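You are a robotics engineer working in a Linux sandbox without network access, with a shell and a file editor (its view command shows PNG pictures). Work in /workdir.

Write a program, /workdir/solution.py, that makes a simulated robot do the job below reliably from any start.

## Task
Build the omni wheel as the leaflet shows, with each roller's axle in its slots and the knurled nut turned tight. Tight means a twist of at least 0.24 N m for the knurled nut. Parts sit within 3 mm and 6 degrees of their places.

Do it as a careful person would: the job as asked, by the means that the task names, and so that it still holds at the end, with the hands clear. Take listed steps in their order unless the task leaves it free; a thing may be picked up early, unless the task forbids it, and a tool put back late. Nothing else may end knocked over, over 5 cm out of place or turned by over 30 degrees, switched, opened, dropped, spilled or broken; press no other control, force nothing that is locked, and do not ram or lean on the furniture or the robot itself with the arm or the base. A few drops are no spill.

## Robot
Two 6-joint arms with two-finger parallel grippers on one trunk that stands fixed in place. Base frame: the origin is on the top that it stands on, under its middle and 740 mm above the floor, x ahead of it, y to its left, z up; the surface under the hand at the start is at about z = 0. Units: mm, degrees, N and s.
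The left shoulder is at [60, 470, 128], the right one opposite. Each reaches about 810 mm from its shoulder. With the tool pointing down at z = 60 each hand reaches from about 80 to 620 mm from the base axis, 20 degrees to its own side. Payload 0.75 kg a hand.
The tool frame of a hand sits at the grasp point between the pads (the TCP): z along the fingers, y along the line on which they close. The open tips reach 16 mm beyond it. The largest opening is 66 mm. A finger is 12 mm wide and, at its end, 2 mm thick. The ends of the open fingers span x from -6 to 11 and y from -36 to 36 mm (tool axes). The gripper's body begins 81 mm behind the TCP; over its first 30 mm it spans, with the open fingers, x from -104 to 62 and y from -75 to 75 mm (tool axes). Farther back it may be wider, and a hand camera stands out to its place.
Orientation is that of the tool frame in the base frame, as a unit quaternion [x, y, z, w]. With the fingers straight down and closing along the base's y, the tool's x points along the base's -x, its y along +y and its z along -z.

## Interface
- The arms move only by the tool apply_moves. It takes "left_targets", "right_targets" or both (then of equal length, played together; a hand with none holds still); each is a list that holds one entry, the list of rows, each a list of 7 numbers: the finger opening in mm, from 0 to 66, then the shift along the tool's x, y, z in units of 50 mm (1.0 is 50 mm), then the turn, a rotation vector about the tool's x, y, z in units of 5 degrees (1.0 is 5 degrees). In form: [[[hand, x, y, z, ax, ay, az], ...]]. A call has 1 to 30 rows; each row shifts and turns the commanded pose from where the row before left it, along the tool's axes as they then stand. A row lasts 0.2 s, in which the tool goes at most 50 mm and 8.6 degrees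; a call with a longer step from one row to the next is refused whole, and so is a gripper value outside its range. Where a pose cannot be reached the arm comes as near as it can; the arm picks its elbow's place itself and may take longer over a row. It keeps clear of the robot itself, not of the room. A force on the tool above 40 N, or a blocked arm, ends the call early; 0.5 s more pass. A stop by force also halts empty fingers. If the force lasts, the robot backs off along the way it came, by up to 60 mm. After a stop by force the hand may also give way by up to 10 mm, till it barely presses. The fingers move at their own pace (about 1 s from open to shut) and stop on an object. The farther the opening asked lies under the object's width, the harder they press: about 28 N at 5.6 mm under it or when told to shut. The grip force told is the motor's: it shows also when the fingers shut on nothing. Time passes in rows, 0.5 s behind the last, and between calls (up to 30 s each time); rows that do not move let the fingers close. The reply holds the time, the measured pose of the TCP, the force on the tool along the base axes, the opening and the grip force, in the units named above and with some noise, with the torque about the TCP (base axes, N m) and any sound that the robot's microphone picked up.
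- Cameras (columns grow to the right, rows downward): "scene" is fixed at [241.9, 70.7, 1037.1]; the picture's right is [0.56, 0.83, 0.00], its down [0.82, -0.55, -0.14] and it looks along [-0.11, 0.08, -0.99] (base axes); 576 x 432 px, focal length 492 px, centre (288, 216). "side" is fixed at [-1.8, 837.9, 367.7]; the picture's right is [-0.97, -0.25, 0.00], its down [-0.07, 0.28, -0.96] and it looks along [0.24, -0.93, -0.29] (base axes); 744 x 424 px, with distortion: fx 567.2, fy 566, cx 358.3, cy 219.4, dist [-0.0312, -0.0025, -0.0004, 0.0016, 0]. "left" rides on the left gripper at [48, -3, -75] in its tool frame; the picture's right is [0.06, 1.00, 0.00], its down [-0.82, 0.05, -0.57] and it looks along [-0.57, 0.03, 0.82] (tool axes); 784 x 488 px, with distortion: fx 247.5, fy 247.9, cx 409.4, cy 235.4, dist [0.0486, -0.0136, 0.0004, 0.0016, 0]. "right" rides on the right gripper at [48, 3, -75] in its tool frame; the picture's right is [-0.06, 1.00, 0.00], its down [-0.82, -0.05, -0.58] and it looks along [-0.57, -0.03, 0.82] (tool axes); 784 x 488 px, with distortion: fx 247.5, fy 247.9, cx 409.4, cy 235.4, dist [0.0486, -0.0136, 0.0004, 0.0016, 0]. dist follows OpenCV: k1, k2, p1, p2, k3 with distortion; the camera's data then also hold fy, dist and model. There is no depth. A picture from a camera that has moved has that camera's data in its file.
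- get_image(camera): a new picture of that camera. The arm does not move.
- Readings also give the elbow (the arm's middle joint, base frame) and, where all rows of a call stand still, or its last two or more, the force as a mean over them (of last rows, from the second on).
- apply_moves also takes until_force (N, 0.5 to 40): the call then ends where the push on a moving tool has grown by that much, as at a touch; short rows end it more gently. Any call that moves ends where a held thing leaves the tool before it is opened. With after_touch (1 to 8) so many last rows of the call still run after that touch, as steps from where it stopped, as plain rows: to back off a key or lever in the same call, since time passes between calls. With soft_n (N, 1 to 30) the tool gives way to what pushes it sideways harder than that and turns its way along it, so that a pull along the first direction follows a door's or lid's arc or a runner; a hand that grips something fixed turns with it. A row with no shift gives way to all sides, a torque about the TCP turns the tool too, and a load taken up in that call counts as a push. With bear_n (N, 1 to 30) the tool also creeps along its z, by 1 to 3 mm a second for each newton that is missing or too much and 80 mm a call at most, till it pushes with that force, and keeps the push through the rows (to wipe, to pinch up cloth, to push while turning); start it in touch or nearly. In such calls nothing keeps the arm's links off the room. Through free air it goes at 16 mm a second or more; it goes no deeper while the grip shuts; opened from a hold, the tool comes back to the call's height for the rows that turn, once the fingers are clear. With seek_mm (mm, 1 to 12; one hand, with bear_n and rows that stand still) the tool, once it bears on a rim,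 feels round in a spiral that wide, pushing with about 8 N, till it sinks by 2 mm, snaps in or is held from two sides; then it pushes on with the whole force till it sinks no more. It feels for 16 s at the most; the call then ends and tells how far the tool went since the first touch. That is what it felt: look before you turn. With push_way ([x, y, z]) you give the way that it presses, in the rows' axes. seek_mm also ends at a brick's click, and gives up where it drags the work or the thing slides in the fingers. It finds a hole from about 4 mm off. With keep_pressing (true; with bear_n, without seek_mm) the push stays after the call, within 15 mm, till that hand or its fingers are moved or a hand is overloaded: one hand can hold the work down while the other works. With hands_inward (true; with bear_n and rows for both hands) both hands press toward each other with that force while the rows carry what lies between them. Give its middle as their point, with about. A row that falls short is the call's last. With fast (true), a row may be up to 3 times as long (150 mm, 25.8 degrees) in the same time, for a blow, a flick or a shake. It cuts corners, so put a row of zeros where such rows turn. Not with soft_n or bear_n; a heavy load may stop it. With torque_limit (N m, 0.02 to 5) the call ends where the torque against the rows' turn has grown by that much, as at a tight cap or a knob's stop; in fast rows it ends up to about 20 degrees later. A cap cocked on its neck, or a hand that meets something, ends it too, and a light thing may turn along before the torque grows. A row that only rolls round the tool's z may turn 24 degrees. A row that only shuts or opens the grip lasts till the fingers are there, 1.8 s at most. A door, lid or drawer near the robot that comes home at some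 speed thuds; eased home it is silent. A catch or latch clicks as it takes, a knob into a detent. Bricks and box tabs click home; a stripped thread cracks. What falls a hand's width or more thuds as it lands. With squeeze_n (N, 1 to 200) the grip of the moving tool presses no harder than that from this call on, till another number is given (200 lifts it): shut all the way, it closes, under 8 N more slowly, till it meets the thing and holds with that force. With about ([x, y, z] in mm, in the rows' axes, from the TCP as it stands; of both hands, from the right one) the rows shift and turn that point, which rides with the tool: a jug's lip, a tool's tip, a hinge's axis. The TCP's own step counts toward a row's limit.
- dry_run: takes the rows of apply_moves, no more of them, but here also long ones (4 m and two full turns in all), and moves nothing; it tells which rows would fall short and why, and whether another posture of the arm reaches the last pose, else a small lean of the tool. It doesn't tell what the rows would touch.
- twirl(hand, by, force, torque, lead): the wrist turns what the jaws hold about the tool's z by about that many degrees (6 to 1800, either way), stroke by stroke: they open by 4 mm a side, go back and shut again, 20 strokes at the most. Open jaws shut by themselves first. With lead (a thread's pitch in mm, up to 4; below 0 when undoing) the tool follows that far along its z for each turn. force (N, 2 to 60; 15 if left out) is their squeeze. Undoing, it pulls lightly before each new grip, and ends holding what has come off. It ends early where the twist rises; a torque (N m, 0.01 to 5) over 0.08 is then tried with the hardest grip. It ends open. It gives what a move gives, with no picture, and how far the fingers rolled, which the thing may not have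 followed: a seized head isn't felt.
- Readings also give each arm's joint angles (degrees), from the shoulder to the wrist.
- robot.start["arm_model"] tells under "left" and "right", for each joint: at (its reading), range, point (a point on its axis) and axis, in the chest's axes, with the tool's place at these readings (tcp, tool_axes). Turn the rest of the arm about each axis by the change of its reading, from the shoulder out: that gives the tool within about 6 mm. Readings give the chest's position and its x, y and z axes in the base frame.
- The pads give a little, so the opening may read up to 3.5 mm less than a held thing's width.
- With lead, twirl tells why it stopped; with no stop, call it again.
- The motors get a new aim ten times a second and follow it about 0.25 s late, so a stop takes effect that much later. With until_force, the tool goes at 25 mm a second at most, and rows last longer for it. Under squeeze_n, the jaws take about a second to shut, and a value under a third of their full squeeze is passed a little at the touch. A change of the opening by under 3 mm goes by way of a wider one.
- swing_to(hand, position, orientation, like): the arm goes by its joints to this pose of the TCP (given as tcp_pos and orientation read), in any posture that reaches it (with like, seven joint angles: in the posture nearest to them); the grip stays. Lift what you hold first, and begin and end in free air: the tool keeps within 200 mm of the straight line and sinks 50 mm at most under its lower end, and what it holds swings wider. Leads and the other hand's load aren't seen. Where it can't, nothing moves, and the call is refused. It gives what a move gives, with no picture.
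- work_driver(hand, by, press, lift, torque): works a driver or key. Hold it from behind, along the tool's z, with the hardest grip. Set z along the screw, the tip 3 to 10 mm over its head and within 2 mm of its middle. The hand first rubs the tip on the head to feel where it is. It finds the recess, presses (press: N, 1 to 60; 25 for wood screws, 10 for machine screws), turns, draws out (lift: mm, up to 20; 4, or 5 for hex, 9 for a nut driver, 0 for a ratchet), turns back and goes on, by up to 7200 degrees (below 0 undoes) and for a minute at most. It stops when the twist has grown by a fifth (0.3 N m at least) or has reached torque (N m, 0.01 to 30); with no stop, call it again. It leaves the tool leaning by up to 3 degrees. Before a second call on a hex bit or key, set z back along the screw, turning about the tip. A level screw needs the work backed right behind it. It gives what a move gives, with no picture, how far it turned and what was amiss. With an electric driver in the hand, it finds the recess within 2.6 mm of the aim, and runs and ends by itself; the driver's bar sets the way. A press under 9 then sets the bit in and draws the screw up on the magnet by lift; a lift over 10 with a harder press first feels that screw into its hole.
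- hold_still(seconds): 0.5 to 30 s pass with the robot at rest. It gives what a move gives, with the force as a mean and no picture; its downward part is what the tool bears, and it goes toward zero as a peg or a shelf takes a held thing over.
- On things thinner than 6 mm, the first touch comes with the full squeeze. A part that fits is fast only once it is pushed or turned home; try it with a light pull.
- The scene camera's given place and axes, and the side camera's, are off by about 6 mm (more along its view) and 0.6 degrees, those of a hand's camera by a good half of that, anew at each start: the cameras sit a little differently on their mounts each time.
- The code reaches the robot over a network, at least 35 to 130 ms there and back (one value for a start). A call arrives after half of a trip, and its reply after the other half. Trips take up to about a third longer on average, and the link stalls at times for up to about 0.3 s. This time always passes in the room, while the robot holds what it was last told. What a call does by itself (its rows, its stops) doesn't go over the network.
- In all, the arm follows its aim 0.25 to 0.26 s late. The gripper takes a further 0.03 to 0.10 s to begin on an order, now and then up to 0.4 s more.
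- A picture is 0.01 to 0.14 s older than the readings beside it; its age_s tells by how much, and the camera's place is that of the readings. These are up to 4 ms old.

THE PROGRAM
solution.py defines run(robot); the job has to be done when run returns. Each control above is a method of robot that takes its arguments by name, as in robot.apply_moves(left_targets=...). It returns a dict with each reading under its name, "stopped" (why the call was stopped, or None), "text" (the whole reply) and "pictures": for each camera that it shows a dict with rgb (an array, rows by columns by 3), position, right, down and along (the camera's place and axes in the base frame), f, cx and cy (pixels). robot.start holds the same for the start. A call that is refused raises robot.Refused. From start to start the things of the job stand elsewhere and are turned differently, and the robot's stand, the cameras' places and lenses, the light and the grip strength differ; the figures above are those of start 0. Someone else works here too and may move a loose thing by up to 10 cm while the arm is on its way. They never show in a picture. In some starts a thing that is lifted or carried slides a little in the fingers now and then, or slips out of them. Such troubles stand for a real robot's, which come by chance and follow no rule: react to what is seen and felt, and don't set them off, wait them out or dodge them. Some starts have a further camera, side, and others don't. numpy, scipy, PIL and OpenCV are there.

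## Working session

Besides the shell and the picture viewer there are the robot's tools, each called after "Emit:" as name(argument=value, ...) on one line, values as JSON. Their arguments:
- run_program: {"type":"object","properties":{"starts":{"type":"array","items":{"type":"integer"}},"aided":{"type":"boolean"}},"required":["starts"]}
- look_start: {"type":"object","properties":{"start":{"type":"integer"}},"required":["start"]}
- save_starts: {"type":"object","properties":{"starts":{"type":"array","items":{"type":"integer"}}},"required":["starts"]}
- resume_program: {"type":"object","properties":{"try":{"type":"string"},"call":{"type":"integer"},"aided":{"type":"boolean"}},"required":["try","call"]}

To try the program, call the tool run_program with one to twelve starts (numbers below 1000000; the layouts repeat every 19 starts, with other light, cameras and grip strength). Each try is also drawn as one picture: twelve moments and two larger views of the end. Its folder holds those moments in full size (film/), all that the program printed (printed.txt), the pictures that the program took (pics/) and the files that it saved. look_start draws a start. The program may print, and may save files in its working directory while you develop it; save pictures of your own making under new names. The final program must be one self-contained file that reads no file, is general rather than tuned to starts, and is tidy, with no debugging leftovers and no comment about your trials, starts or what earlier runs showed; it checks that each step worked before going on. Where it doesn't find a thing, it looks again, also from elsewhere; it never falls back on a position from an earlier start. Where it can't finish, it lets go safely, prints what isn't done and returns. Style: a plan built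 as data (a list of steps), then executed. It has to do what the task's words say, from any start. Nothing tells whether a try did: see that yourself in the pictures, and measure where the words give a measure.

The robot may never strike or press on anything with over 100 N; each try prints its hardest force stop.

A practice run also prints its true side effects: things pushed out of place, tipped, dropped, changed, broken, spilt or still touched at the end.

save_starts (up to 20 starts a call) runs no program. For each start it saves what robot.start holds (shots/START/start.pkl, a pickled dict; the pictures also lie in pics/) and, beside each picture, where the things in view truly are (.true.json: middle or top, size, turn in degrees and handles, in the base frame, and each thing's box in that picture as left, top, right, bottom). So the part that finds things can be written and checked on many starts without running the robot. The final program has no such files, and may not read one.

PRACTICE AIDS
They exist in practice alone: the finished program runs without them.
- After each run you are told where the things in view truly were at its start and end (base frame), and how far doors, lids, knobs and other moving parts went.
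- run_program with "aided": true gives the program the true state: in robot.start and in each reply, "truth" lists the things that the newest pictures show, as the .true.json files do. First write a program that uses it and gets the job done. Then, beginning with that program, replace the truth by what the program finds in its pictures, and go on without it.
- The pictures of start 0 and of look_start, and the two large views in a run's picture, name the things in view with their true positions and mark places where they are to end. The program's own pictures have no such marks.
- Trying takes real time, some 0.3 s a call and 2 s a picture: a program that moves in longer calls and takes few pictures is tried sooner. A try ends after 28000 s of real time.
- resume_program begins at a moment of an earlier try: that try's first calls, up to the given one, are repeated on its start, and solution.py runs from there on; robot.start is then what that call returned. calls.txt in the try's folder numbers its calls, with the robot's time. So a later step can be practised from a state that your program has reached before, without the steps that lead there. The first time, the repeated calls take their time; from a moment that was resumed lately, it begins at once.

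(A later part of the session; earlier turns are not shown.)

```bash
cd /workdir && cat src/g_job.py src/h_plan.py dev/debug.py
```

```text
# ---------------------------------------------------------------------------- the job

# Views of the lower hub that tell the joints' offsets apart: roll, height, shift along the tool's x and y.
CALIBRATION_VIEWS = [(90, 140, 0, -90), (90, 140, 0, 40), (0, 150, 0, 90), (0, 150, 0, -90), (-90, 140, 0, 0), (0, 80, 0, 0)]
SLOT_OPENING, NUT_OPENING, NUT_GRIP = 33.0, 44.0, 26.0
STROKE, STROKE_PRESS, SNUG_TWIST = 150.0, 13.0, 0.15
# Twists as read, in N m. They include the wrist's friction, so they lie well above the 0.24 asked for.
FULL_TWIST, ENOUGH_TWIST = 0.5, 0.4
HELPER_LEAN, HELPER_PRESS = 50.0, 11.0


class Job(Bench):
    """The steps of the plan; each ends by checking what it has done."""

    def __init__(self, robot):
        super().__init__(robot)
        self.troubled = self.surveyed = self.calibrated = self.rollers_checked = self.snug = self.tight = False

    # ------------------------------------------------------------------------ getting ready, also after a setback

    def set_back(self):
        self.troubled = True
        self.surveyed = self.inspected = self.rollers_checked = False

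    def free_hands(self):
        """Lays down what a hand still holds and draws the hands up from the table."""
        for arm in self.arms:
            if arm.opening < arm.grip + 2:
                arm.load = None
            elif not arm.load:
                arm.let_go(8)
            if arm.pose[2, 3] < 80 + 30 * bool(arm.load):
                arm.back_off(25, max(55 + 30 * bool(arm.load) - arm.pose[2, 3], 1))
            if arm.load:
                self.see_load_if_visible(arm)
                self.lay_aside(arm, self.arms)
        self.troubled = False

    def give_up(self):
        """Leaves the hands empty and clear, as far as that can be done gently."""
        with suppress(Setback, self.robot.Refused):
            self.free_hands()
        for arm in self.arms:
            with suppress(Setback, self.robot.Refused):
                if arm.load:
                    self.put_down(arm, flat(arm.pose @ arm.held, arm.load.rest))
                self.park(arm)

    def survey(self):
        self.search(A_LOWER_HUB)
        self.surveyed = True

    def calibrate(self):
        """Learns how the cameras sit and how far the joints' readings are off."""
        for arm, roll in itertools.product(self.arms, (0, 70, -70, 140, -140)):
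            if not arm.mount_known:
                self.travel(arm, from_polar(arm.side, (*PARKED[:5], roll)))
                arm.calibrate_mount()
        if not all(arm.mount_known for arm in self.arms):
            raise Setback("the fingers are not to be seen")
        before, views, hub = self.hub, [], self.hub
        for arm in self.arms:
            for view in CALIBRATION_VIEWS:
                self.travel(arm, self.viewpoint(arm, hub, *view, room=25))
                fit = find_hub(arm.look(), LOWER_HUB, hub[:2, 3], 70)
                if fit and fit.good(60, 0.6):
                    views.append((arm, arm.q, inv(arm.pose) @ fit.pose))
                    hub = calibrate_joints(self.arms, views)
            if sum(view[0] is arm for view in views) < 4:
                raise Setback("the %s camera does not see the lower hub well" % arm.side)
        self.scene_error += hub[:3, 3] - before[:3, 3]
        self.search(A_LOWER_HUB)
        if apart(self.hub, hub) > 6:
            self.scene_error[:] = 0
            raise Setback("the lower hub is not where it was")
        self.calibrated = True

    def inspect(self):
        """Sees from above how far the wheel is built; an upper hub that lies askew on it is taken off."""
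        arm = self.nearest(self.hub)
        arm.grip = WIDE
        self.travel(arm, self.viewpoint(arm, self.hub, 0, 105, -15))
        picture, middle = arm.look(), self.hub[:2, 3]
        top = find_hub(picture, WHEEL, middle, 40, UPPER_SEAT)
        self.covered = bool(top) and is_seated_upper_hub(top.pose)
        if self.covered:
            self.hub = top.pose
            self.see_nut(picture)
        elif top and top.pose[2, 3] > 8:
            self.nut_height = None
            self.take(arm, Part(AN_UPPER_HUB, top.pose))
            self.lay_aside(arm, self.arms)
            return
        else:
            fit = find_hub(picture, A_LOWER_HUB.shape, middle, 40)
            if not fit:
                raise Setback("the lower hub is not where it was")
            self.hub, self.nut_height = fit.pose, None
            self.seated = {k for k in range(6) if is_seated_roller(picture, like(fit.pose, self.hub) @ slot(k))}
            self.notice(picture, middle, 100)
        self.inspected, self.rollers_checked = True, len(self.seated) == 6

    # ------------------------------------------------------------------------ the lower hub

    def seats(self, arm, hub, held, obstacles, spare=0.0):
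        """For each open slot that the arm can lay a roller into, held so: the roller's pose in the hub's frame."""
        seats = {}
        for k, turn in itertools.product(set(range(6)) - self.seated, (0, 180)):
            tool = hub @ slot(k) @ pose(rz(turn)) @ inv(held)
            if (tilt(tool) < 12 and lowest_tip(tool, SLOT_OPENING) > 0.5
                    and all(reaches(arm.side, T, spare) and clearance(T, SLOT_OPENING, obstacles) > spare - 0.5
                            for T in (tool, shift(z=25) @ tool, shift(z=55) @ tool))):
                seats.setdefault(k, []).append((abs(inverse(arm.side, tool)[5]), turn))
        return {k: slot(k) @ pose(rz(min(turns)[1])) for k, turns in seats.items()}

    def open_slots(self, arm, hub, spare=0.0):
        return set(self.seats(arm, hub, inv(A_ROLLER.holds[0].tool), self.obstacles(A_LOWER_HUB, A_ROLLER), spare))

    def over_axis(self, arm, hub, roll, tip):
        """The upright tool on the wheel's axis with its fingertips at this height."""
        return from_polar(arm.side, (*to_polar(arm.side, hub)[:2], tip + TIP, 0, 0, roll))

    def workers(self, hub, spare=0.0):
        """The arms that can turn their hand freely over the wheel's axis, nearest first."""
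        fixtures = self.fixtures()
        return [arm for arm in sorted(self.arms, key=lambda arm: to_polar(arm.side, hub)[1])
                if all(reaches(arm.side, T, spare) and clearance(T, NUT_OPENING, fixtures) > 5 + spare
                       for roll in range(-150, 151, 30) for tip in (40, 85) for T in [self.over_axis(arm, hub, roll, tip)])]

    def suits(self, hub, spare=0.0):
        """Whether the rest of the wheel can be built with the lower hub at this pose."""
        workers = self.workers(hub, spare)
        return (bool(workers) and all(self.nearest(part.pose) in workers for part in self.known(AN_UPPER_HUB))
                and len(self.seated.union(*(self.open_slots(arm, hub, spare) for arm in self.arms))) == 6)

    def has_room(self):
        return self.covered or self.suits(self.hub)

    def move_hub(self):
        """Carries the lower hub by its bolt to the nearest place that suits."""
        arm, hub = self.nearest(self.hub), self.hub
        others = self.obstacles(A_LOWER_HUB, A_ROLLER)
        others = others[others[:, 2] - others[:, 3] < 50]
        rollers = [part.pose for part in self.known(A_ROLLER)]

        def cost(T):
            return apart(T, hub) + 40 * sum(apart(T, roller) < HUB_RADIUS + 30 for roller in rollers)

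        sites = [pose(rz(heading(hub) + turn), place) for turn in (0, 20, -20)
                 for place in floor_grid(hub[:2, 3], 180, 0, 10).reshape(-1, 3)]
        site = next((T for T in sorted(sites, key=cost)
                     if (np.linalg.norm(others[:, :2] - T[:2, 3], axis=1) - others[:, 3]).min() > HUB_RADIUS + 20
                     and reaches(arm.side, self.over_axis(arm, T, 0, 85)) and self.suits(T, 3)), None)
        if site is None:
            raise Setback("there is no better place for the lower hub")
        for part in self.known(A_ROLLER):
            if apart(site, part.pose) < HUB_RADIUS + 30:
                taker = self.nearest(part.pose)
                self.take(taker, part)
                self.lay_aside(taker, self.arms, placed(A_LOWER_HUB.balls, site))
                return
        self.inspected = False
        self.take(arm, self.known(A_LOWER_HUB)[0], 32)
        self.put_down(arm, like(site, arm.pose @ arm.held), 32)

    def see_hub(self, arm):
        """Fits the part in the hand and the lower hub, which must be about where it was."""
        picture = arm.look()
        self.see_load(arm, picture)
        fit = fit_near(picture, with_rollers(LOWER_HUB, self.seated), self.hub, (3, 3, 1, 0.5, 0.5, 3), 5)
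        if not fit.good(40, 0.6):
            raise Setback("the lower hub is not where it was")
        self.hub = fit.pose

    # ------------------------------------------------------------------------ the rollers

    def add_roller(self):
        """Lays a roller into its slots; one that sits askew in the fingers is laid aside to be gripped anew."""
        fitters = [arm for arm in self.arms if self.open_slots(arm, self.hub)]
        arm = self.fetch(A_ROLLER, fitters)
        seats = self.seats(arm, self.hub, arm.held, self.obstacles())
        if not seats:
            self.lay_aside(arm, fitters)
            return
        k = max(seats, key=lambda k: to_polar(self.other(arm).side, self.hub @ seats[k])[1])

        def above(height):
            return shift(z=height) @ self.hub @ seats[k] @ inv(arm.held)

        self.travel(arm, above(55))
        self.see_hub(arm)
        arm.glide(above(28), 7)
        self.see_hub(arm)
        if k not in self.seats(arm, self.hub, arm.held, self.obstacles(), -1):
            raise Setback("the roller has slid in the fingers")
        arm.nudge(above(21))
        arm.home_in(above(15), 0, 0.5, 3)
        for height in (9, 4):
            arm.nudge(above(height))
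        arm.home_in(above(0.5), 0, 1.5, 1.5, 2)
        arm.let_go(SLOT_OPENING - arm.opening)
        arm.back_off(25, 35)
        picture = arm.look()
        fit = fit_near(picture, with_rollers(LOWER_HUB, self.seated | {k}), self.hub, (3, 3, 1, 0.5, 0.5, 3), 5)
        if not (fit.good(40, 0.6) and is_seated_roller(picture, fit.pose @ slot(k))):
            raise Setback("the roller's axle is not in its slots")
        self.hub = fit.pose
        self.seated.add(k)

    # ------------------------------------------------------------------------ the upper hub

    def add_upper_hub(self):
        """Lowers the upper hub over the bolt with its gaps over the rollers."""
        workers = self.workers(self.hub)
        arm = self.fetch(AN_UPPER_HUB, workers)
        if tilt(arm.held) > 5:
            self.lay_aside(arm, workers)
            return
        seat = min((pose(rz(60 * k), (0, 0, UPPER_SEAT)) for k in range(6)),
                   key=lambda T: abs(abs(inverse(arm.side, self.hub @ T @ inv(arm.held))[5]) - 90))

        def above(height):
            return shift(z=height) @ self.hub @ seat @ inv(arm.held)

        obstacles = self.obstacles()
        self.travel(arm, max((above(55) @ shift(y=aside) for aside in (95, -95)),
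                             key=lambda T: (reaches(arm.side, T), clearance(T, arm.grip, obstacles, arm.load) > 10,
                                            -to_polar(arm.side, T)[1])))
        self.see_hub(arm)
        self.travel(arm, above(55))
        self.see_load(arm, arm.look())
        arm.glide(above(42), 5)
        arm.home_in(above(37), 0, 0.5, 3, 4)
        for height in (33, 30, 26, 21, 14, 8, 3):
            arm.nudge(above(height))
        for wiggle in (0, 1.5, -3, 4.5, -6, 3):
            arm.turn(wiggle, 1.0)
            if arm.home_in(above(-0.5), 0, 3, 2, 2):
                break
        else:
            raise Setback("the upper hub does not go down between the rollers")
        arm.let_go(14)
        arm.back_off(25, 35)
        top = find_hub(arm.look(), WHEEL, self.hub[:2, 3], 20, UPPER_SEAT)
        if not (top and is_seated_upper_hub(top.pose)):
            raise Setback("the upper hub is not seated")
        self.hub, self.covered = top.pose, True

    # ------------------------------------------------------------------------ the nut

    def see_wheel(self, picture):
        """Fits the covered wheel, which may have turned a little with the nut."""
        top = self.hub @ shift(z=UPPER_SEAT)
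        guess = best_guess(picture, WHEEL, top, [top @ pose(rz(turn)) for turn in range(-30, 30, 3)])
        fit = fit_near(picture, WHEEL, guess, (3, 3, 2, 0.5, 0.5, 5), 5)
        if not (fit.good(50, 0.55) and is_seated_upper_hub(fit.pose)):
            raise Setback("the wheel is not where it was")
        self.hub = fit.pose

    def see_nut(self, picture):
        """Measures how high the nut sits on the bolt."""
        fit = max((fit_shape(picture, NUT, self.hub @ shift(z=z), (2, 2, 4, 1, 1, 0.01), (6, 4, 3, 2))
                   for z in np.linspace(NUT_SEAT, BOLT_TOP, 3)), key=lambda fit: fit.count)
        on_bolt = fit.good(25, 0.5) and apart(fit.pose, self.hub) < 2.5
        self.nut_height = fit.pose[2, 3] if on_bolt else None
        self.snug = self.snug and on_bolt and self.nut_height < NUT_SEAT + 1.5

    def see_wheel_and_nut(self, arm):
        picture = arm.look()
        free = picture.hidden.copy()
        picture.hide(NUT, self.hub @ shift(z=self.nut_height), 6)
        self.see_wheel(picture)
        picture.hidden = free
        self.see_nut(picture)
        if not self.nut_height:
            raise Setback("the nut is not on the bolt")

    def start_nut(self):
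        """Sets the nut on the bolt's end and gives it its first stroke."""
        workers = self.workers(self.hub) or [self.nearest(self.hub)]
        arm = self.fetch(A_NUT, workers)

        def above(height):
            return self.over_axis(arm, self.hub, -STROKE, BOLT_TOP + height - TIP) @ shift(*-arm.held[:3, 3])

        for height, step in ((35, None), (14, 6)):
            if step:
                arm.glide(above(height), step)
            else:
                self.travel(arm, above(height))
            picture = arm.look()
            self.see_load(arm, picture)
            self.see_wheel(picture)
            if tilt(arm.held) > 5 or norm(arm.held[:2, 3]) > 3.5:
                raise Setback("the nut sits askew in the fingers")
        arm.home_in(above(7), 0, 0.6, 2.5, 4)
        for height in (3, -2):
            arm.nudge(above(height))
        arm.load, self.nut_height = None, BOLT_TOP
        self.stroke(arm)

    def stroke(self, arm):
        """Turns the gripped nut with a light push till the wrist or the nut stops; tells whether the nut did."""
        arm.press(STROKE_PRESS)
        stopped = arm.turn(STROKE - arm.roll, torque_limit=SNUG_TWIST)
        if not stopped:
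            arm.press(-STROKE_PRESS)
        arm.set_grip(NUT_OPENING)
        self.see_wheel_and_nut(arm)
        return stopped

    def grip_nut(self, arm, roll, grip, back=0.0):
        """Brings the open fingers round the nut at this roll, clear of the upper hub, and closes them."""
        def target():
            return self.over_axis(arm, self.hub, roll, max(NUT_SEAT + 6.5, self.nut_height + 3)) @ shift(-back)

        if apart(arm.pose, self.hub) > 6 or arm.pose[2, 3] > 72:
            arm.grip = WIDE
            self.travel(arm, shift(z=40) @ target())
            self.see_wheel_and_nut(arm)
            arm.grip = NUT_OPENING + 6
            arm.glide(shift(z=18) @ target(), 6)
            arm.home_in(target(), 10, 1.5, 4)
        arm.turn(roll - arm.roll)
        arm.home_in(target(), 0, 1.2, 1.8)
        arm.set_grip(grip)
        if not arm.grips(2 * NUT_RADIUS):
            raise Setback("the fingers did not close on the nut")

    def nut_turner(self):
        return min(self.workers(self.hub) or [self.nearest(self.hub)], key=self.is_parked)

    def run_nut_down(self):
        """Strokes till the nut meets the upper hub; one that jams before that is turned back first."""
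        arm, heights = self.nut_turner(), []
        while len(heights) < 4 or heights[-4] - heights[-1] > 1.5:
            self.grip_nut(arm, -STROKE, NUT_GRIP)
            stopped = self.stroke(arm)
            heights.append(self.nut_height)
            if self.nut_height < NUT_SEAT + 1.5 and (stopped or len(heights) > 1 and heights[-2] - heights[-1] < 0.4):
                self.snug = True
                return
            if stopped:
                self.grip_nut(arm, STROKE, NUT_GRIP)
                arm.turn(-STROKE)
                arm.set_grip(NUT_OPENING)
        raise Setback("the nut does not go down")

    def tighten(self):
        """One hand holds the wheel down by a spoke while the other twists the nut tight."""
        arm = self.nut_turner()
        helper = self.other(arm)
        facing = to_polar(arm.side, self.hub)[0] - to_polar(helper.side, self.hub)[0]
        roll = float(np.clip(wrap(facing) - 8, -STROKE, 125))
        self.grip_nut(arm, roll, 0, 2)
        spoke = min((carry(self.hub @ pose(rz(30 + 60 * k)), (51, 0, UPPER_SEAT + 8)) for k in range(6)),
                    key=lambda place: norm(place - shoulder(helper.side)))
        with self.holding_down(helper, spoke):
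            twist = 0.0
            for _ in range(4):
                twist = max(twist, self.twist_nut(arm))
                arm.set_grip(NUT_OPENING)
                if twist >= FULL_TWIST:
                    break
                arm.turn(roll - arm.roll)
                arm.set_grip(0)
            arm.set_grip(NUT_OPENING)
        self.see_wheel_and_nut(arm)
        arm.back_off(25, 25)
        if twist < ENOUGH_TWIST or not self.snug:
            raise Setback("the nut is not tight yet")
        self.tight = True

    def twist_nut(self, arm):
        """Turns in small steps till the twist is full or the wrist's room is used up; returns the twist reached."""
        twists = [0.0]
        while len(twists) < 12 and min(twists[-2:]) < FULL_TWIST and arm.roll < 157:
            arm.turn(3, 1.0, rest=3)
            twists.append(arm.twist)
        return max(min(pair) for pair in zip(twists, twists[1:]))

    @contextmanager
    def holding_down(self, arm, place):
        """The shut fingers lean in from their shoulder's side and press on a place."""
        back = (shoulder(arm.side) - place) * [1, 1, 0]
        back /= norm(back)
        way = [arm.leaning(place + 120 * back + 110 * UP, 0), arm.leaning(place + 60 * back + 80 * UP, HELPER_LEAN),
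               arm.leaning(place + 22 * UP, HELPER_LEAN)]
        arm.grip = 0.0
        self.move(arm, forward(arm.side, way[0] + arm.offsets))
        try:
            for q in way[1:]:
                arm.sweep(q)
            for height in (12, 5, -1, -7):
                arm.creep(np.linspace(arm.q, arm.leaning(place + height * UP, HELPER_LEAN), 5)[1:])
            if abs(carry(arm.pose, FINGERTIP)[2] - place[2]) > 4:
                raise Setback("the helping hand has missed the spoke")
            arm.press(HELPER_PRESS)
            yield
        finally:
            for q in way[::-1]:
                arm.sweep(q)
            arm.grip = WIDE

    def clear_hands(self):
        for arm in self.arms:
            self.park(arm)


def is_seated_roller(picture, seat):
    fit = fit_shape(picture, ROLLER, seat, (2, 2, 3, 0.01, 4, 4), (5, 4, 3, 2))
    return fit.good(15, 0.5) and bool((np.abs(to_six(inv(seat) @ fit.pose)) < (2.2, 1.5, 2.5, 90, 5, 3)).all())


def is_seated_upper_hub(T):
    return abs(T[2, 3] - UPPER_SEAT - 0.5) < 2.0 and tilt(T) < 2.5


# ---------------------------------------------------------------------------- the plan

Step = namedtuple("Step", "name done action tries")

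PLAN = [
    Step("free the hands", lambda job: not job.troubled, Job.free_hands, 30),
    Step("find the parts", lambda job: job.surveyed, Job.survey, 24),
    Step("calibrate the arms", lambda job: job.calibrated, Job.calibrate, 4),
    Step("look the wheel over", lambda job: job.inspected, Job.inspect, 30),
    Step("give the lower hub room", Job.has_room, Job.move_hub, 6),
    *(Step("lay roller %d in its slots" % count, lambda job, count=count: len(job.seated) >= count, Job.add_roller, 8)
      for count in range(1, 7)),
    Step("check the rollers", lambda job: job.rollers_checked, Job.inspect, 6),
    Step("put on the upper hub", lambda job: job.covered, Job.add_upper_hub, 6),
    Step("start the nut", lambda job: job.nut_height, Job.start_nut, 6),
    Step("run the nut down", lambda job: job.snug, Job.run_nut_down, 5),
    Step("tighten the nut", lambda job: job.tight, Job.tighten, 4),
    Step("clear the hands", lambda job: all(map(job.is_parked, job.arms)), Job.clear_hands, 3),
]


def run(robot):
    """Always takes the first step that is not done, so whatever a setback has undone is done again."""
    job, tries = Job(robot), Counter()
    while step := next((step for step in PLAN if not step.done(job)), None):
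        tries[step.name] += 1
        if tries[step.name] > step.tries:
            print("Not done: %s, and the steps after it." % step.name)
            job.give_up()
            return
        try:
            step.action(job)
        except (Setback, robot.Refused) as setback:
            print("Setback (%s): %s" % (step.name, setback))
            job.set_back()
    print("The wheel is built and its nut is tight.")


# ============================================================================ DEBUG (not in the final file)
import pickle, time, traceback
np.set_printoptions(precision=1, suppress=True, linewidth=200)
DBG = {"n": 0, "t": 0.0, "truth": None, "log": [], "depth": 0, "job": None, "stack": []}
TRACE = open("trace.txt", "w")

def say(*a):
    TRACE.write("%3d %5.0f %s%s\n" % (DBG["n"], DBG["t"], "  " * DBG["depth"], " ".join(str(x) for x in a))); TRACE.flush()

class Proxy:
    def __init__(self, robot):
        self._r, self.start, self.Refused = robot, robot.start, robot.Refused
    def __getattr__(self, name):
        f = getattr(self._r, name)
        def g(**k):
            r = f(**k); DBG["n"] += 1
            DBG["t"] = r.get("t", DBG["t"])
            if r.get("truth"): DBG["truth"] = r["truth"]
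            if r.get("stopped"): say("STOPPED", r["stopped"])
            for line in r.get("text", "").split("\n"):
                if "sound" in line or "heard" in line or "short" in line: say("TEXT", line)
            if name == "get_image" and k["camera"] == "scene": DBG["log"].append((DBG["n"], "scene", list(DBG["stack"]), None, None, None, r.get("truth")))
            return r
        return g

def brief(x):
    if isinstance(x, Arm): return x.side
    if isinstance(x, Kind): return x.name
    if isinstance(x, Part): return "%s@%s" % (x.kind.name, brief(x.pose))
    if isinstance(x, Hold): return "hold(%.1f,%s,%d,%d)" % (x.cost, brief(x.tool), x.opening, x.width)
    if isinstance(x, Fit): return "fit(%s,%d,%.2f)" % (brief(x.pose), x.count, x.share)
    if isinstance(x, np.ndarray) and x.shape == (4, 4): return "(%.1f %.1f %.1f h%.1f t%.1f)" % (*x[:3, 3], heading(x), tilt(x))
    if isinstance(x, np.ndarray) and x.size > 12: return "arr"
    if isinstance(x, (list, tuple)): return "[" + " ".join(brief(y) for y in x) + "]"
    if isinstance(x, float): return "%.2f" % x
    if isinstance(x, (Picture, Shape)): return ""
    return str(x)

def traced(cls, name, after=None, quiet=False):
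    f = getattr(cls, name)
    def g(self, *a, **k):
        if not quiet: say(name, *[brief(x) for x in a])
        DBG["depth"] += 1; DBG["stack"].append(name)
        try:
            r = f(self, *a, **k)
            if after: say(name if quiet else "=", after(self, r, *a))
            return r
        except Setback as e:
            say("!!", name, e); raise
        finally:
            DBG["depth"] -= 1; DBG["stack"].pop()
    setattr(cls, name, g)
    return g

def true(name):
    return [(t["centre"], t["yaw"], t["tilt"]) for t in DBG["truth"] or [] if t["name"] == name]

_look = Arm.look
def look(self):
    p = _look(self)
    job = DBG["job"]
    DBG["log"].append((DBG["n"], self.side, list(DBG["stack"]), self.pose, self.mount, self.opening, DBG["truth"],
                       dict(hub=job.hub, held=self.held, load=self.load and self.load.name, seated=set(job.seated), nut=job.nut_height, q=self.q, leaflet=job.leaflet)))
    return p
Arm.look = look
_init = Job.__init__
def init(self, robot):
    _init(self, robot); DBG["job"] = self
Job.__init__ = init

_fit_near, _seated, _fit_shape = fit_near, is_seated_roller, fit_shape
def fit_near(picture, shape, guess, doubt, slack):
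    f = _fit_near(picture, shape, guess, doubt, slack)
    if shape.colour in ("blue", "orange"): say("  fit", shape.colour, brief(f))
    return f
def is_seated_roller(picture, seat):
    f = fit_shape(picture, ROLLER, seat, (2, 2, 3, 0.01, 4, 4), (5, 4, 3, 2)); r = _seated(picture, seat)
    say("  seat", r, to_six(inv(seat) @ f.pose), f.count, "%.2f" % f.share)
    return r

force = lambda a: np.array(a.reply[a.side + "_ft_force"])
traced(Arm, "nudge", lambda s, r, T, h=0.0, g=0: "z%.1f miss %s F%s" % (T[2, 3] + h, s.miss(T) + [0, 0, h], force(s)), True)
traced(Arm, "set_grip", lambda s, r, o: "%.1f -> %.1f" % (o, s.opening), True)
traced(Arm, "turn", lambda s, r, by, *a: "%.0f stop %s roll %.0f twist %.2f F%s %s" % (by, r, s.roll, s.twist, force(s), brief(s.pose)), True)
traced(Arm, "press", lambda s, r, f: "%s %.0f F%s" % (s.side, f, force(s)), True)
traced(Arm, "sweep", lambda s, r, q: "%s tip %s q %s F%s" % (s.side, carry(s.pose, FINGERTIP), s.q, force(s)), True)
traced(Arm, "resume")
traced(Arm, "calibrate_mount", lambda s, r: "%s %s %s" % (s.side, s.mount_known, to_six(s.mount)), True)
traced(Bench, "move", lambda s, r, a, g: "%s to %s miss %s roll %.0f" % (a.side, brief(g), a.miss(g), a.roll), True)
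traced(Bench, "notice", lambda s, r, *a: brief(r), True)
traced(Bench, "overlook", lambda s, r: "leaflet %s bin %s" % (brief(s.leaflet), len(s.bin) and np.min(s.bin, 0)), True)
traced(Bench, "see_load", lambda s, r, a, p: brief(a.held) + " pitch %.1f" % np.degrees(np.arcsin(a.held[2, 0])), True)
traced(Bench, "approach", lambda s, r, *a: brief(r))
for name in ("take", "put_down", "lay_aside", "search"): traced(Bench, name)
traced(Job, "see_nut", lambda s, r, p: "%s true %s" % (s.nut_height and round(s.nut_height, 1), true("knurled nut")), True)
traced(Job, "twist_nut", lambda s, r, a: "%.2f" % r)
for name in ("grip_nut", "stroke"): traced(Job, name)
afters = {"calibrate": lambda s, r: "%s %s scene %s" % (s.arms[0].offsets, s.arms[1].offsets, s.scene_error),
          "inspect": lambda s, r: "%s %s %s" % (s.seated, s.covered, s.nut_height)}
_new = {name: traced(Job, name, afters.get(name)) for name in {step.action.__name__ for step in PLAN}}
PLAN[:] = [step._replace(action=_new[step.action.__name__]) for step in PLAN]
_run = run
def run(robot):
    try:
        _run(Proxy(robot))
    except Exception:
        print(traceback.format_exc()); say(traceback.format_exc())
    finally:
        print("t=%.0f calls=%d cpu=%.0f" % (DBG["t"], DBG["n"], time.process_time()))
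        pickle.dump(DBG["log"], open("log.pkl", "wb"))
```

```bash
cd /workdir && ls runs | tail -8 && sed -n '/run_nut_down/,$p' runs/024_start4/trace.txt | tail -150 | cut -c1-200
```

```text
023_start24
023_start25
023_start27
023_start29
023_start31
023_start34
024_start0
024_start4
437   756         move right to (270.0 -470.0 250.0 h180.0 t0.0) miss [-0.5 -0.3  3.2] roll 6
438   756           fit orange fit((320.6 11.8 16.0 h2.7 t0.0),74,0.86)
438   756         notice [holder@(306.7 230.2 0.0 h0.4 t0.0) lower hub@(320.6 11.8 0.0 h2.7 t0.0)]
438   756       overlook leaflet (498.0 8.0 0.0 h6.0 t0.0) bin [482. 434.]
438   756 inspect
439   763     move left to (328.0 -1.2 105.0 h119.6 t0.0) miss [ 3.4  0.6 10.7] roll 2
440   763     fit orange fit((320.1 10.9 16.7 h2.4 t0.5),277,0.80)
440   763     see_nut 34.6 true [([317.0, 13.0, 43.0], -143.0, 0)]
440   763   = {0, 1, 2, 3, 4, 5} True 34.57619535985265
440   763 tighten
440   763   grip_nut left -130.06 0 2
441   769       move left to (320.8 12.8 98.5 h-110.4 t0.0) miss [0.1 1.  7.8] roll -128
442   769       fit orange fit((319.7 11.5 16.5 h2.6 t0.3),242,0.85)
442   769       see_nut 34.0 true [([317.0, 13.0, 43.0], -143.0, 0)]
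444   772       nudge z68.5 miss [-0.5 -0.3 -4.3] F[ 4.  -7.7  3.4]
445   773       nudge z68.5 miss [-1.3 -0.8 -2.3] F[0.4 0.1 1.2]
446   774       nudge z68.5 miss [-1.1  0.4 -1.1] F[-5.1 10.7 -1.2]
447   775       turn -2 stop False roll -130 twist -0.03 F[-6.8 13.3 -3. ] (320.1 14.9 68.4 h-109.1 t0.1)
448   777       nudge z58.5 miss [ 1.  -0.8 -3.3] F[0.1 0.8 3.6]
449   778       nudge z58.5 miss [ 1.1 -1.2 -1.7] F[ 1.9 -2.8  3.5]
450   779       nudge z58.5 miss [-0.8 -0.3  1.5] F[ 2.  -3.2  2.9]
451   780       set_grip 0.0 -> 32.8
452   784     move right to (226.1 -116.3 150.0 h-106.2 t4.2) miss [0.7 1.8 6.1] roll 0
453   788     sweep right tip [249.3 -71.9 104.4] q [ 63.4  -3.8 131.7  -1.4   2.2   1.4] F[ 3.5  6.4 -1.3]
454   791     sweep right tip [274.7 -21.3  38.7] q [ 62.9  14.1 122.9  -1.4  -6.    1.3] F[-1.4 -6.6  2.7]
459   797     press right 11 F[ 0.9  1.9 26.4]
459   797   twist_nut left
460   799       turn 3 stop False roll -127 twist 0.42 F[ 2.  -5.7  7.4] (321.1 14.0 56.5 h-111.9 t0.2)
461   801       turn 3 stop False roll -124 twist 0.35 F[-4.8  9.1  0.9] (321.6 14.1 56.3 h-115.1 t0.3)
462   803       turn 3 stop False roll -120 twist 0.30 F[ 4.  -6.1  9.8] (322.1 14.3 56.2 h-118.3 t0.3)
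463   804       turn 3 stop False roll -117 twist 0.25 F[ 4.8 -6.5  8.7] (322.4 14.6 56.2 h-121.5 t0.5)
464   806       turn 3 stop False roll -114 twist 0.22 F[-2.2  7.5  0.6] (322.8 14.6 56.1 h-124.5 t0.5)
465   808       turn 3 stop False roll -111 twist 0.16 F[ 2.8 -2.4  5.3] (323.5 14.9 56.3 h-127.9 t0.5)
466   810       turn 3 stop False roll -108 twist 0.30 F[-1.3  6.3  0.6] (323.8 14.9 56.3 h-130.1 t0.5)
467   812       turn 3 stop False roll -106 twist 0.43 F[-0.7  5.6  1.4] (324.3 14.9 56.0 h-132.6 t0.5)
468   814       turn 3 stop False roll -103 twist 0.47 F[ 0.2  3.8 -0.7] (324.8 14.8 56.0 h-135.1 t0.6)
469   815       turn 3 stop False roll -100 twist 0.59 F[ 6.3 -8.   5.4] (325.2 14.4 56.1 h-138.2 t0.7)
470   817       turn 3 stop False roll -97 twist 0.46 F[2.  0.8 0.8] (325.8 14.4 56.0 h-141.5 t0.8)
470   817     = 0.47
471   818     set_grip 44.0 -> 44.0
472   819     turn -35 stop False roll -129 twist 0.00 F[-5.6 10.  -0.5] (319.3 14.8 53.9 h-109.5 t0.5)
473   820     set_grip 0.0 -> 32.0
473   820   twist_nut left
474   822       turn 3 stop False roll -129 twist 0.43 F[ 1.5 -2.1  2.5] (321.4 14.5 54.0 h-109.9 t0.4)
475   824       turn 3 stop False roll -126 twist 0.50 F[-3.9  5.9  0.1] (321.9 13.8 53.7 h-112.5 t0.3)
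476   825       turn 3 stop False roll -123 twist 0.43 F[-2.7  5.9 -0.4] (322.4 14.0 53.7 h-115.5 t0.3)
477   827       turn 3 stop False roll -120 twist 0.41 F[-3.6  6.9 -0.3] (322.9 14.1 54.1 h-118.7 t0.4)
478   829       turn 3 stop False roll -117 twist 0.46 F[-1.9  7.  -0.6] (323.8 14.3 53.8 h-121.9 t0.5)
479   831       turn 3 stop False roll -114 twist 0.35 F[ 2.1 -0.3  0.8] (324.4 14.8 53.8 h-124.9 t0.4)
480   833       turn 3 stop False roll -110 twist 0.19 F[ 5.1 -2.5  2.5] (325.3 15.1 53.8 h-128.6 t0.6)
481   834       turn 3 stop False roll -107 twist 0.27 F[  9.3 -11.    5.8] (326.2 15.5 54.0 h-131.2 t0.7)
482   836       turn 3 stop False roll -104 twist 0.35 F[ 6.3 -5.2  3. ] (327.0 15.6 53.6 h-133.9 t0.8)
483   838       turn 3 stop False roll -102 twist 0.33 F[-0.1  7.4 -0.2] (327.7 15.8 53.8 h-136.6 t0.8)
484   840       turn 3 stop False roll -98 twist 0.42 F[ 5.5 -3.7  1.2] (328.1 15.8 53.8 h-139.7 t0.8)
484   840     = 0.43
485   841     set_grip 44.0 -> 43.6
486   842     turn -33 stop False roll -129 twist -0.03 F[-1.8  3.6  1.7] (320.3 15.5 52.1 h-109.3 t0.6)
487   843     set_grip 0.0 -> 32.0
487   843   twist_nut left
488   845       turn 3 stop False roll -128 twist 0.33 F[-3.1  7.1 -0.2] (321.3 15.4 52.3 h-110.3 t0.5)
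489   846       turn 3 stop False roll -126 twist 0.35 F[-2.6  5.9  0.2] (321.8 15.5 52.3 h-113.1 t0.6)
490   848       turn 3 stop False roll -123 twist 0.42 F[-1.6  3.5  0.7] (322.3 15.5 52.3 h-116.0 t0.6)
491   850       turn 3 stop False roll -120 twist 0.47 F[ 1.7 -1.4  0.6] (322.8 15.4 52.3 h-118.6 t0.7)
492   852       turn 3 stop False roll -116 twist 0.39 F[0.2 3.9 0.1] (323.6 15.7 52.4 h-122.1 t0.7)
493   854       turn 3 stop False roll -114 twist 0.38 F[ 0.3  4.8 -0.6] (324.4 15.6 52.4 h-125.0 t0.6)
494   856       turn 3 stop False roll -109 twist 0.13 F[ 3.  -0.5  1.8] (325.6 16.5 52.3 h-129.0 t0.7)
495   857       turn 3 stop False roll -107 twist 0.18 F[0.7 6.9 0. ] (326.4 16.7 52.3 h-131.3 t0.8)
496   859       turn 3 stop False roll -104 twist 0.28 F[ 7.8 -6.5  4.5] (327.3 16.6 52.3 h-134.4 t0.7)
497   861       turn 3 stop False roll -102 twist 0.36 F[4.4 0.1 0.4] (328.0 16.8 52.3 h-136.5 t0.8)
498   863       turn 3 stop False roll -99 twist 0.45 F[ 8.8 -8.5  3.7] (328.8 17.2 52.2 h-139.4 t1.0)
498   863     = 0.42
499   864     set_grip 44.0 -> 44.8
500   865     turn -33 stop False roll -129 twist 0.00 F[ 2.  -2.9  2. ] (320.7 15.4 50.6 h-109.3 t0.6)
501   866     set_grip 0.0 -> 41.6
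501   866   twist_nut left
502   868       turn 3 stop False roll -128 twist 0.24 F[-4.7  9.3  0.9] (319.9 15.1 50.6 h-110.8 t0.7)
503   870       turn 3 stop False roll -125 twist 0.28 F[-4.   8.8  0.7] (320.9 15.4 50.4 h-113.5 t0.7)
504   872       turn 3 stop False roll -122 twist 0.23 F[-1.2  4.6 -0.1] (322.1 16.5 50.6 h-116.9 t0.8)
505   874       STOPPED stopped in row 6 (left hand): the held thing left the tool; the commanded pose is now the measured one
505   874       !! turn stopped in row 6 (left hand): the held thing left the tool; the commanded pose is now the measured one
505   874     !! twist_nut stopped in row 6 (left hand): the held thing left the tool; the commanded pose is now the measured one
506   876     sweep right tip [277.2  -4.   89.2] q [ 63.5  10.  121.7   0.6  -8.2  -0.7] F[-0.2  0.8 -6.3]
507   879     sweep right tip [251.  -63.9 144. ] q [ 63.6  -7.6 131.5   2.2  -0.8  -2.3] F[ 3.4  7.  -2.8]
508   883     sweep right tip [ 225.5 -120.8  161.1] q [65.9  1.9 97.7 -0.4 74.1  0.5] F[-2.4 -7.4 -3.1]
508   883   !! tighten stopped in row 6 (left hand): the held thing left the tool; the commanded pose is now the measured one
508   883 free_hands
510   886 survey
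510   886   search lower hub
511   892         resume
513   894         move left to (270.0 470.0 250.0 h180.0 t0.0) miss [0.9 0.5 3.4] roll 2
514   898         resume
516   900         move right to (270.0 -470.0 250.0 h180.0 t0.0) miss [ 0.3 -1.1  3.4] roll 5
517   900           fit orange fit((316.1 -3.7 16.0 h48.8 t0.0),74,0.91)
517   900         notice [holder@(306.7 230.2 0.0 h0.3 t0.0) lower hub@(316.1 -3.7 0.0 h-11.2 t0.0)]
517   900       overlook leaflet (498.0 8.0 0.0 h6.0 t0.0) bin [484. 434.]
517   900 inspect
518   907     move right to (323.3 9.4 105.0 h-118.8 t0.0) miss [ 4.  -0.1 10.9] roll 6
519   907     fit orange fit((315.6 -4.1 16.6 h48.4 t0.8),234,0.70)
519   907     see_nut 34.9 true [([312.0, -2.0, 43.0], -167.0, 0)]
519   907   = {0, 1, 2, 3, 4, 5} True 34.85669213225481
519   907 tighten
519   907   grip_nut right 114.92 0 2
520   912       move right to (316.8 -5.7 98.5 h126.3 t0.0) miss [ 0.6 -2.2  8.7] roll 120
521   912       fit orange fit((315.1 -4.5 16.6 h-11.6 t0.6),217,0.83)
521   912       see_nut 36.4 true [([312.0, -2.0, 43.0], -167.0, 0)]
523   914       nudge z68.5 miss [-1.4 -0.5  7.6] F[3.5 5.8 2.1]
524   916       nudge z68.5 miss [-1.5 -0.7  8.4] F[ 1.6  1.6 -1.4]
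525   918       nudge z68.5 miss [-1.1 -1.2  7. ] F[ 6.9 10.9 -1.2]
526   918       turn -6 stop False roll 115 twist -0.01 F[ 0.  -1.4 -2.8] (315.2 -8.2 62.4 h131.4 t0.9)
527   920       nudge z58.5 miss [ 0.7  1.3 -2.9] F[ 4.2  8.7 -0.2]
528   920       nudge z58.5 miss [-0.1 -0.8  2.5] F[ 8.5 12.9  0. ]
529   922       nudge z58.5 miss [-0.2 -1.3  0.4] F[-1.  -2.  -4.5]
530   923       set_grip 0.0 -> 32.8
531   927     move left to (228.9 130.7 150.0 h120.9 t3.5) miss [ 1.2 -0.   8.4] roll -0
532   931     sweep left tip [250.2  84.8 103.9] q [ 64.8  -5.2 133.3  -3.3   2.    3.5] F[ 3.8 -8.4 -2. ]
533   933     sweep left tip [274.6  35.1  37.2] q [ 65.   13.1 125.   -0.2  -6.8   0.4] F[-2.   6.9  2.8]
538   940     press left 11 F[-0.4  0.7 27.3]
538   940   twist_nut right
539   942       turn 3 stop False roll 123 twist 0.11 F[-4.4 -7.5 -3.8] (315.5 -7.8 59.4 h123.9 t0.1)
540   944       turn 3 stop False roll 126 twist 0.09 F[-2.3 -2.7 -1.1] (315.0 -8.2 59.7 h120.6 t0.4)
541   946       turn 3 stop False roll 129 twist 0.27 F[-0.5 -0.6 -0.4] (314.6 -7.9 59.7 h118.4 t0.3)
542   948       turn 3 stop False roll 132 twist 0.21 F[ -7.4 -12.9  -5. ] (313.7 -8.4 59.7 h115.5 t0.6)
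543   949       turn 3 stop False roll 134 twist 0.42 F[-3.4 -5.7 -0.6] (313.3 -8.1 59.8 h113.1 t0.6)
544   951       turn 3 stop False roll 137 twist 0.47 F[ 0.9 -0.5  0.9] (312.5 -7.9 59.7 h110.2 t0.6)
545   953       turn 3 stop False roll 140 twist 0.47 F[-7.2 -9.6 -0.3] (311.6 -7.8 59.7 h107.5 t0.7)
546   955       turn 3 stop False roll 143 twist 0.43 F[ -7.1 -10.8  -3.7] (310.9 -7.3 59.7 h104.6 t0.7)
547   956       turn 3 stop False roll 146 twist 0.39 F[-7.  -9.2 -1.9] (310.1 -7.0 59.7 h101.6 t0.8)
548   958       turn 3 stop False roll 149 twist 0.49 F[-7.1 -6.3  0.1] (309.8 -6.8 59.6 h98.7 t0.8)
549   960       turn 3 stop False roll 152 twist 0.31 F[-8.2 -9.3 -2.7] (309.9 -6.1 59.8 h95.0 t0.6)
549   960     = 0.47
550   961     set_grip 44.0 -> 44.0
551   962     turn -39 stop False roll 115 twist 0.02 F[-1.9 -3.7 -3.6] (315.1 -5.9 61.1 h131.8 t0.2)
552   963     set_grip 0.0 -> 32.0
552   963   twist_nut right
553   965       turn 3 stop False roll 117 twist 0.25 F[ 1.4  2.2 -0.3] (314.9 -6.4 61.4 h130.4 t0.1)
554   967       turn 3 stop False roll 119 twist 0.50 F[3.2 4.1 0.5] (314.8 -6.6 61.4 h128.2 t0.2)
555   969       turn 3 stop False roll 122 twist 0.50 F[-0.4 -1.  -0.5] (314.7 -7.1 61.4 h125.6 t0.2)
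556   970       turn 3 stop False roll 125 twist 0.54 F[ 0.6  1.1 -0.5] (314.2 -7.8 61.3 h122.5 t0.5)
557   972       turn 3 stop False roll 127 twist 0.64 F[-4.8 -8.4 -0.4] (314.0 -8.2 61.3 h119.9 t0.5)
557   972     = 0.54
558   973     set_grip 44.0 -> 44.0
559   974     set_grip 44.0 -> 44.0
560   976     sweep left tip [275.8  34.1  42. ] q [ 65.   12.6 124.9  -0.3  -6.9   0.3] F[-1.5  1.2 -6.6]
561   979     sweep left tip [250.4  84.9 103.9] q [ 64.7  -5.2 133.3   1.5   2.   -1.7] F[ 3.2 -7.6 -2.8]
562   983     sweep left tip [224.1 139.9 128.1] q [62.8  5.7 99.5 -0.3 75.8 -0.3] F[-3.6  7.3 -3.6]
563   983     fit orange fit((310.1 -4.5 14.6 h-28.1 t0.4),220,0.88)
563   983     see_nut 34.5 true [([308.0, 0.0, 43.0], 170.0, 0)]
565   987 clear_hands
566   991     move left to (270.0 470.0 250.0 h180.0 t0.0) miss [ 2.7  0.9 -1.3] roll 2
567   996     move right to (270.0 -470.0 250.0 h180.0 t0.0) miss [ 4.1 -0.6 -2.3] roll 6
```

```bash
cd /workdir && sed -n '/tighten/,$p' runs/024_start0/trace.txt | cut -c1-200; grep -n -B28 -A25 "not in its slots" runs/024_start0/trace.txt | cut -c1-200
```

```text
391   638 tighten
391   638   grip_nut right 125.00 0 2
392   639       turn -25 stop False roll 126 twist -0.03 F[ 0.6  2.9 -3.5] (166.4 -27.5 57.5 h134.0 t0.6)
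393   640       nudge z58.5 miss [ 1.7  1.7 -0.6] F[ 3.2 11.4 -2.4]
394   641       nudge z58.5 miss [ 0.6 -0.1 -0.4] F[ 3.5 11.8 -0.7]
395   642       set_grip 0.0 -> 32.7
396   647     move left to (119.9 126.4 149.8 h101.6 t1.1) miss [ 3.1 -1.9  4.9] roll -0
397   650     sweep left tip [128.7  77.7 103.4] q [ 80.1 -10.6 137.5  -2.7   3.4   2.8] F[ 0.5 -7.9 -1.9]
398   653     sweep left tip [136.5  21.6  38.7] q [ 80.3   8.6 130.    1.4  -7.5  -1.2] F[-1.7  7.2  2.6]
403   660     press left 11 F[-0.3 -1.  28.2]
403   660   twist_nut right
404   662       turn 3 stop False roll 130 twist 0.21 F[ 0.1  6.2 -0.2] (165.6 -30.8 59.0 h129.2 t0.2)
405   664       turn 3 stop False roll 133 twist 0.26 F[-0.6  0.8 -1.1] (165.3 -30.9 58.9 h126.7 t0.2)
406   665       turn 3 stop False roll 136 twist 0.31 F[ 0.1 -0.5 -1.2] (164.4 -31.4 59.0 h123.7 t0.2)
407   667       turn 3 stop False roll 139 twist 0.32 F[-1.7 -2.1 -1.9] (163.9 -31.7 59.1 h120.9 t0.3)
408   669       turn 3 stop False roll 142 twist 0.34 F[-1.4  1.4  0.2] (163.3 -31.7 59.4 h118.0 t0.3)
409   671       turn 3 stop False roll 145 twist 0.26 F[-2.3 -4.9 -2.3] (163.2 -31.5 59.6 h114.6 t0.3)
410   672       turn 3 stop False roll 148 twist 0.22 F[-2.8 -2.7 -2.1] (162.9 -31.2 59.8 h111.4 t0.3)
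411   674       turn 3 stop False roll 151 twist 0.14 F[-3.3 -2.8 -1.9] (163.0 -31.4 59.9 h108.6 t0.4)
412   676       turn 3 stop False roll 155 twist 0.05 F[-3.3 -4.5 -3.4] (163.0 -31.0 60.2 h104.7 t0.5)
413   678       turn 3 stop False roll 157 twist 0.23 F[-2.3 -2.3  0.7] (163.0 -31.0 60.4 h102.9 t0.4)
414   680       turn 3 stop False roll 159 twist 0.36 F[-3.2 -3.6 -0.1] (162.5 -30.6 60.6 h100.4 t0.4)
414   680     = 0.32
415   680     set_grip 44.0 -> 43.9
416   681     turn -36 stop False roll 126 twist -0.05 F[ 0.1  2.2 -2.6] (166.6 -29.7 61.2 h133.2 t0.5)
417   682     set_grip 0.0 -> 32.0
417   682   twist_nut right
418   684       turn 3 stop False roll 127 twist 0.31 F[-0.1  2.8  0. ] (165.5 -30.4 61.1 h132.4 t0.4)
419   686       turn 3 stop False roll 130 twist 0.51 F[0.5 3.8 0.6] (164.5 -30.3 61.1 h130.0 t0.3)
420   688       turn 3 stop False roll 132 twist 0.53 F[-1.9  1.1  0.2] (163.3 -30.3 61.3 h127.4 t0.3)
420   688     = 0.51
421   689     set_grip 44.0 -> 44.2
422   689     set_grip 44.0 -> 44.2
423   692     sweep left tip [137.5  20.4  41.2] q [ 80.3   8.5 130.    2.6  -8.   -2.4] F[ 1.3 -0.8 -7.4]
424   695     sweep left tip [127.8  77.6 102.6] q [ 80.1 -10.5 137.7  -0.    3.   -0.2] F[ 1.5 -9.6 -3.7]
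425   698     sweep left tip [118.5 139.2 127.5] q [ 79.8   0.7 105.4  -0.1  74.6   0. ] F[-2.5  9.5 -2.6]
426   698     fit orange fit((161.0 -30.0 14.7 h25.5 t0.6),222,0.87)
426   698     see_nut 34.2 true [([168.0, -29.0, 43.0], 56.0, 0)]
428   702 clear_hands
429   707     move left to (270.0 470.0 250.0 h180.0 t0.0) miss [4.2 1.2 1.5] roll 2
430   712     move right to (270.0 -470.0 250.0 h180.0 t0.0) miss [ 4.1 -0.4 -1.3] roll 4
177-150   253   take left roller@(374.9 286.1 11.5 h49.9 t0.0)
178-150   253     approach left roller@(374.9 286.1 11.5 h49.9 t0.0)
179-152   262         move left to (376.8 288.4 87.5 h-130.1 t0.0) miss [-0.8  2.  -3.1] roll -78
180-153   262         notice [roller@(375.0 284.6 11.5 h49.4 t0.0)]
181-153   262       = [roller@(375.0 284.6 11.5 h49.4 t0.0) hold(0.2,(376.9 286.9 19.5 h-130.6 t0.0),37,23)]
182-155   266       nudge z44.5 miss [0.1 0.4 0.5] F[1.1 0.  3.5]
183-156   267       nudge z32.5 miss [0.1 1.4 1. ] F[-1.8  1.1  3.2]
184-157   269       nudge z24.5 miss [-0.6 -1.1 -1.6] F[ 1.2 -1.4  3.8]
185-158   270       nudge z19.5 miss [-0.1 -0.4  1.1] F[1.6 0.2 5.1]
186-159   272       set_grip 15.5 -> 21.1
187-162   276       see_load (2.2 -0.0 7.2 h179.9 t1.5) pitch 1.4
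188-163   282     move left to (120.2 -35.8 74.2 h111.3 t1.5) miss [4.1 1.3 2.8] roll -13
189-164   282     see_load (2.3 0.0 7.1 h180.0 t1.9) pitch 1.9
190-164   282     fit blue fit((168.1 -14.9 0.1 h21.5 t0.3),224,0.83)
191-166   284     see_load (2.3 0.0 7.1 h179.7 t1.4) pitch 1.4
192-166   284     fit blue fit((168.1 -14.9 0.3 h21.5 t0.3),223,0.84)
193-167   285     nudge z40.1 miss [2.1 1.5 0.9] F[-0.7  1.   2.2]
194-168   286     nudge z34.1 miss [2.3 1.6 1.7] F[-1.5 13.1  0.7]
195-169   287     nudge z34.1 miss [-0.5  0.3  2.1] F[-1.6  6.1  0.3]
196-170   288     nudge z34.1 miss [-1.1  0.1  2.1] F[ 0.  -1.2  1. ]
197-171   289     nudge z28.1 miss [-1.7  0.2 -3.7] F[ 1.3 -0.6  3.2]
198-172   291     nudge z23.1 miss [-3.6 -0.5 -7.6] F[ 0.   1.3 11.2]
199-173   293     nudge z19.6 miss [-1.9 -0.4 -5.8] F[ 1.4 -2.5 16. ]
200-174   294     nudge z19.6 miss [-1.8 -0.4 -5.7] F[-0.9  8.3 15.3]
201-175   296     TEXT left hand out of reach, approached as far as the arm can: row 1 (row 1: the arm can't take that pose from this posture; short by 0.0 mm and 3.0 degrees)
202-175   296     set_grip 33.0 -> 33.3
203-178   300     fit blue fit((171.6 -12.3 -0.0 h21.6 t0.2),281,0.87)
204-178   300     seat False [ -0.4   0.1   6.2   0.  -15.1  -0.3] 61 0.84
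205:178   300   !! add_roller the roller's axle is not in its slots
206-178   300 free_hands
207-180   304 survey
208-180   304   search lower hub
209-181   310         resume
210-183   312         move left to (270.0 470.0 250.0 h180.0 t0.0) miss [ 1.2 -0.1  3.8] roll 1
211-184   312           fit blue fit((171.4 -11.8 0.0 h20.9 t0.0),154,0.90)
212-184   312           fit orange fit((251.6 -189.2 0.0 h-1.2 t0.0),149,0.98)
213-184   312         notice [holder@(198.8 231.3 0.0 h0.1 t0.0) upper hub@(251.6 -189.2 0.0 h-1.2 t0.0) roller@(121.7 -31.1 11.5 h107.7 t0.0) roller@(326.9 134.6 11.5 h104.8 t0.0) nut@(178.3 -310.8 0
214-184   312       overlook leaflet (378.0 -10.0 0.0 h-4.5 t0.0) bin [372. 432.]
215-184   312 inspect
216-185   319     move right to (174.9 2.8 105.0 h-103.7 t0.0) miss [2.3 1.8 6.3] roll 4
217-186   319     fit blue fit((171.0 -12.1 0.1 h21.6 t0.5),345,0.80)
218-186   319     seat True [ 0.8 -0.4 -0.3 -0.   0.4 -0.3] 39 0.72
219-186   319     seat True [ 0.3 -0.1 -0.   0.   0.5 -0.6] 31 0.63
220-186   319     seat True [-0.4 -0.5 -0.5  0.   0.  -0.6] 40 0.73
221-186   319     seat False [ 0.2  2.6 12.3 -0.  -4.3  0.1] 46 0.53
222-186   319     seat False [-0.6 -0.2 -4.2  0.  -0.2  0.9] 11 0.27
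223-186   319     seat True [ 0.4  0.  -0.5  0.   0.7  0.1] 62 0.82
224-186   319       fit blue fit((171.0 -12.1 0.1 h21.6 t0.5),345,0.80)
225-186   319     notice [lower hub@(171.0 -12.1 0.0 h21.6 t0.0)]
226-186   319   = {0, 1, 2, 5} False None
227-186   319 add_roller
228-186   319   take left roller@(121.7 -31.1 11.5 h107.7 t0.0)
229-186   319     approach left roller@(121.7 -31.1 11.5 h107.7 t0.0)
230-187   326         move right to (270.0 -470.0 250.0 h180.0 t0.0) miss [ 3.5 -1.1 -1.4] roll 3
```

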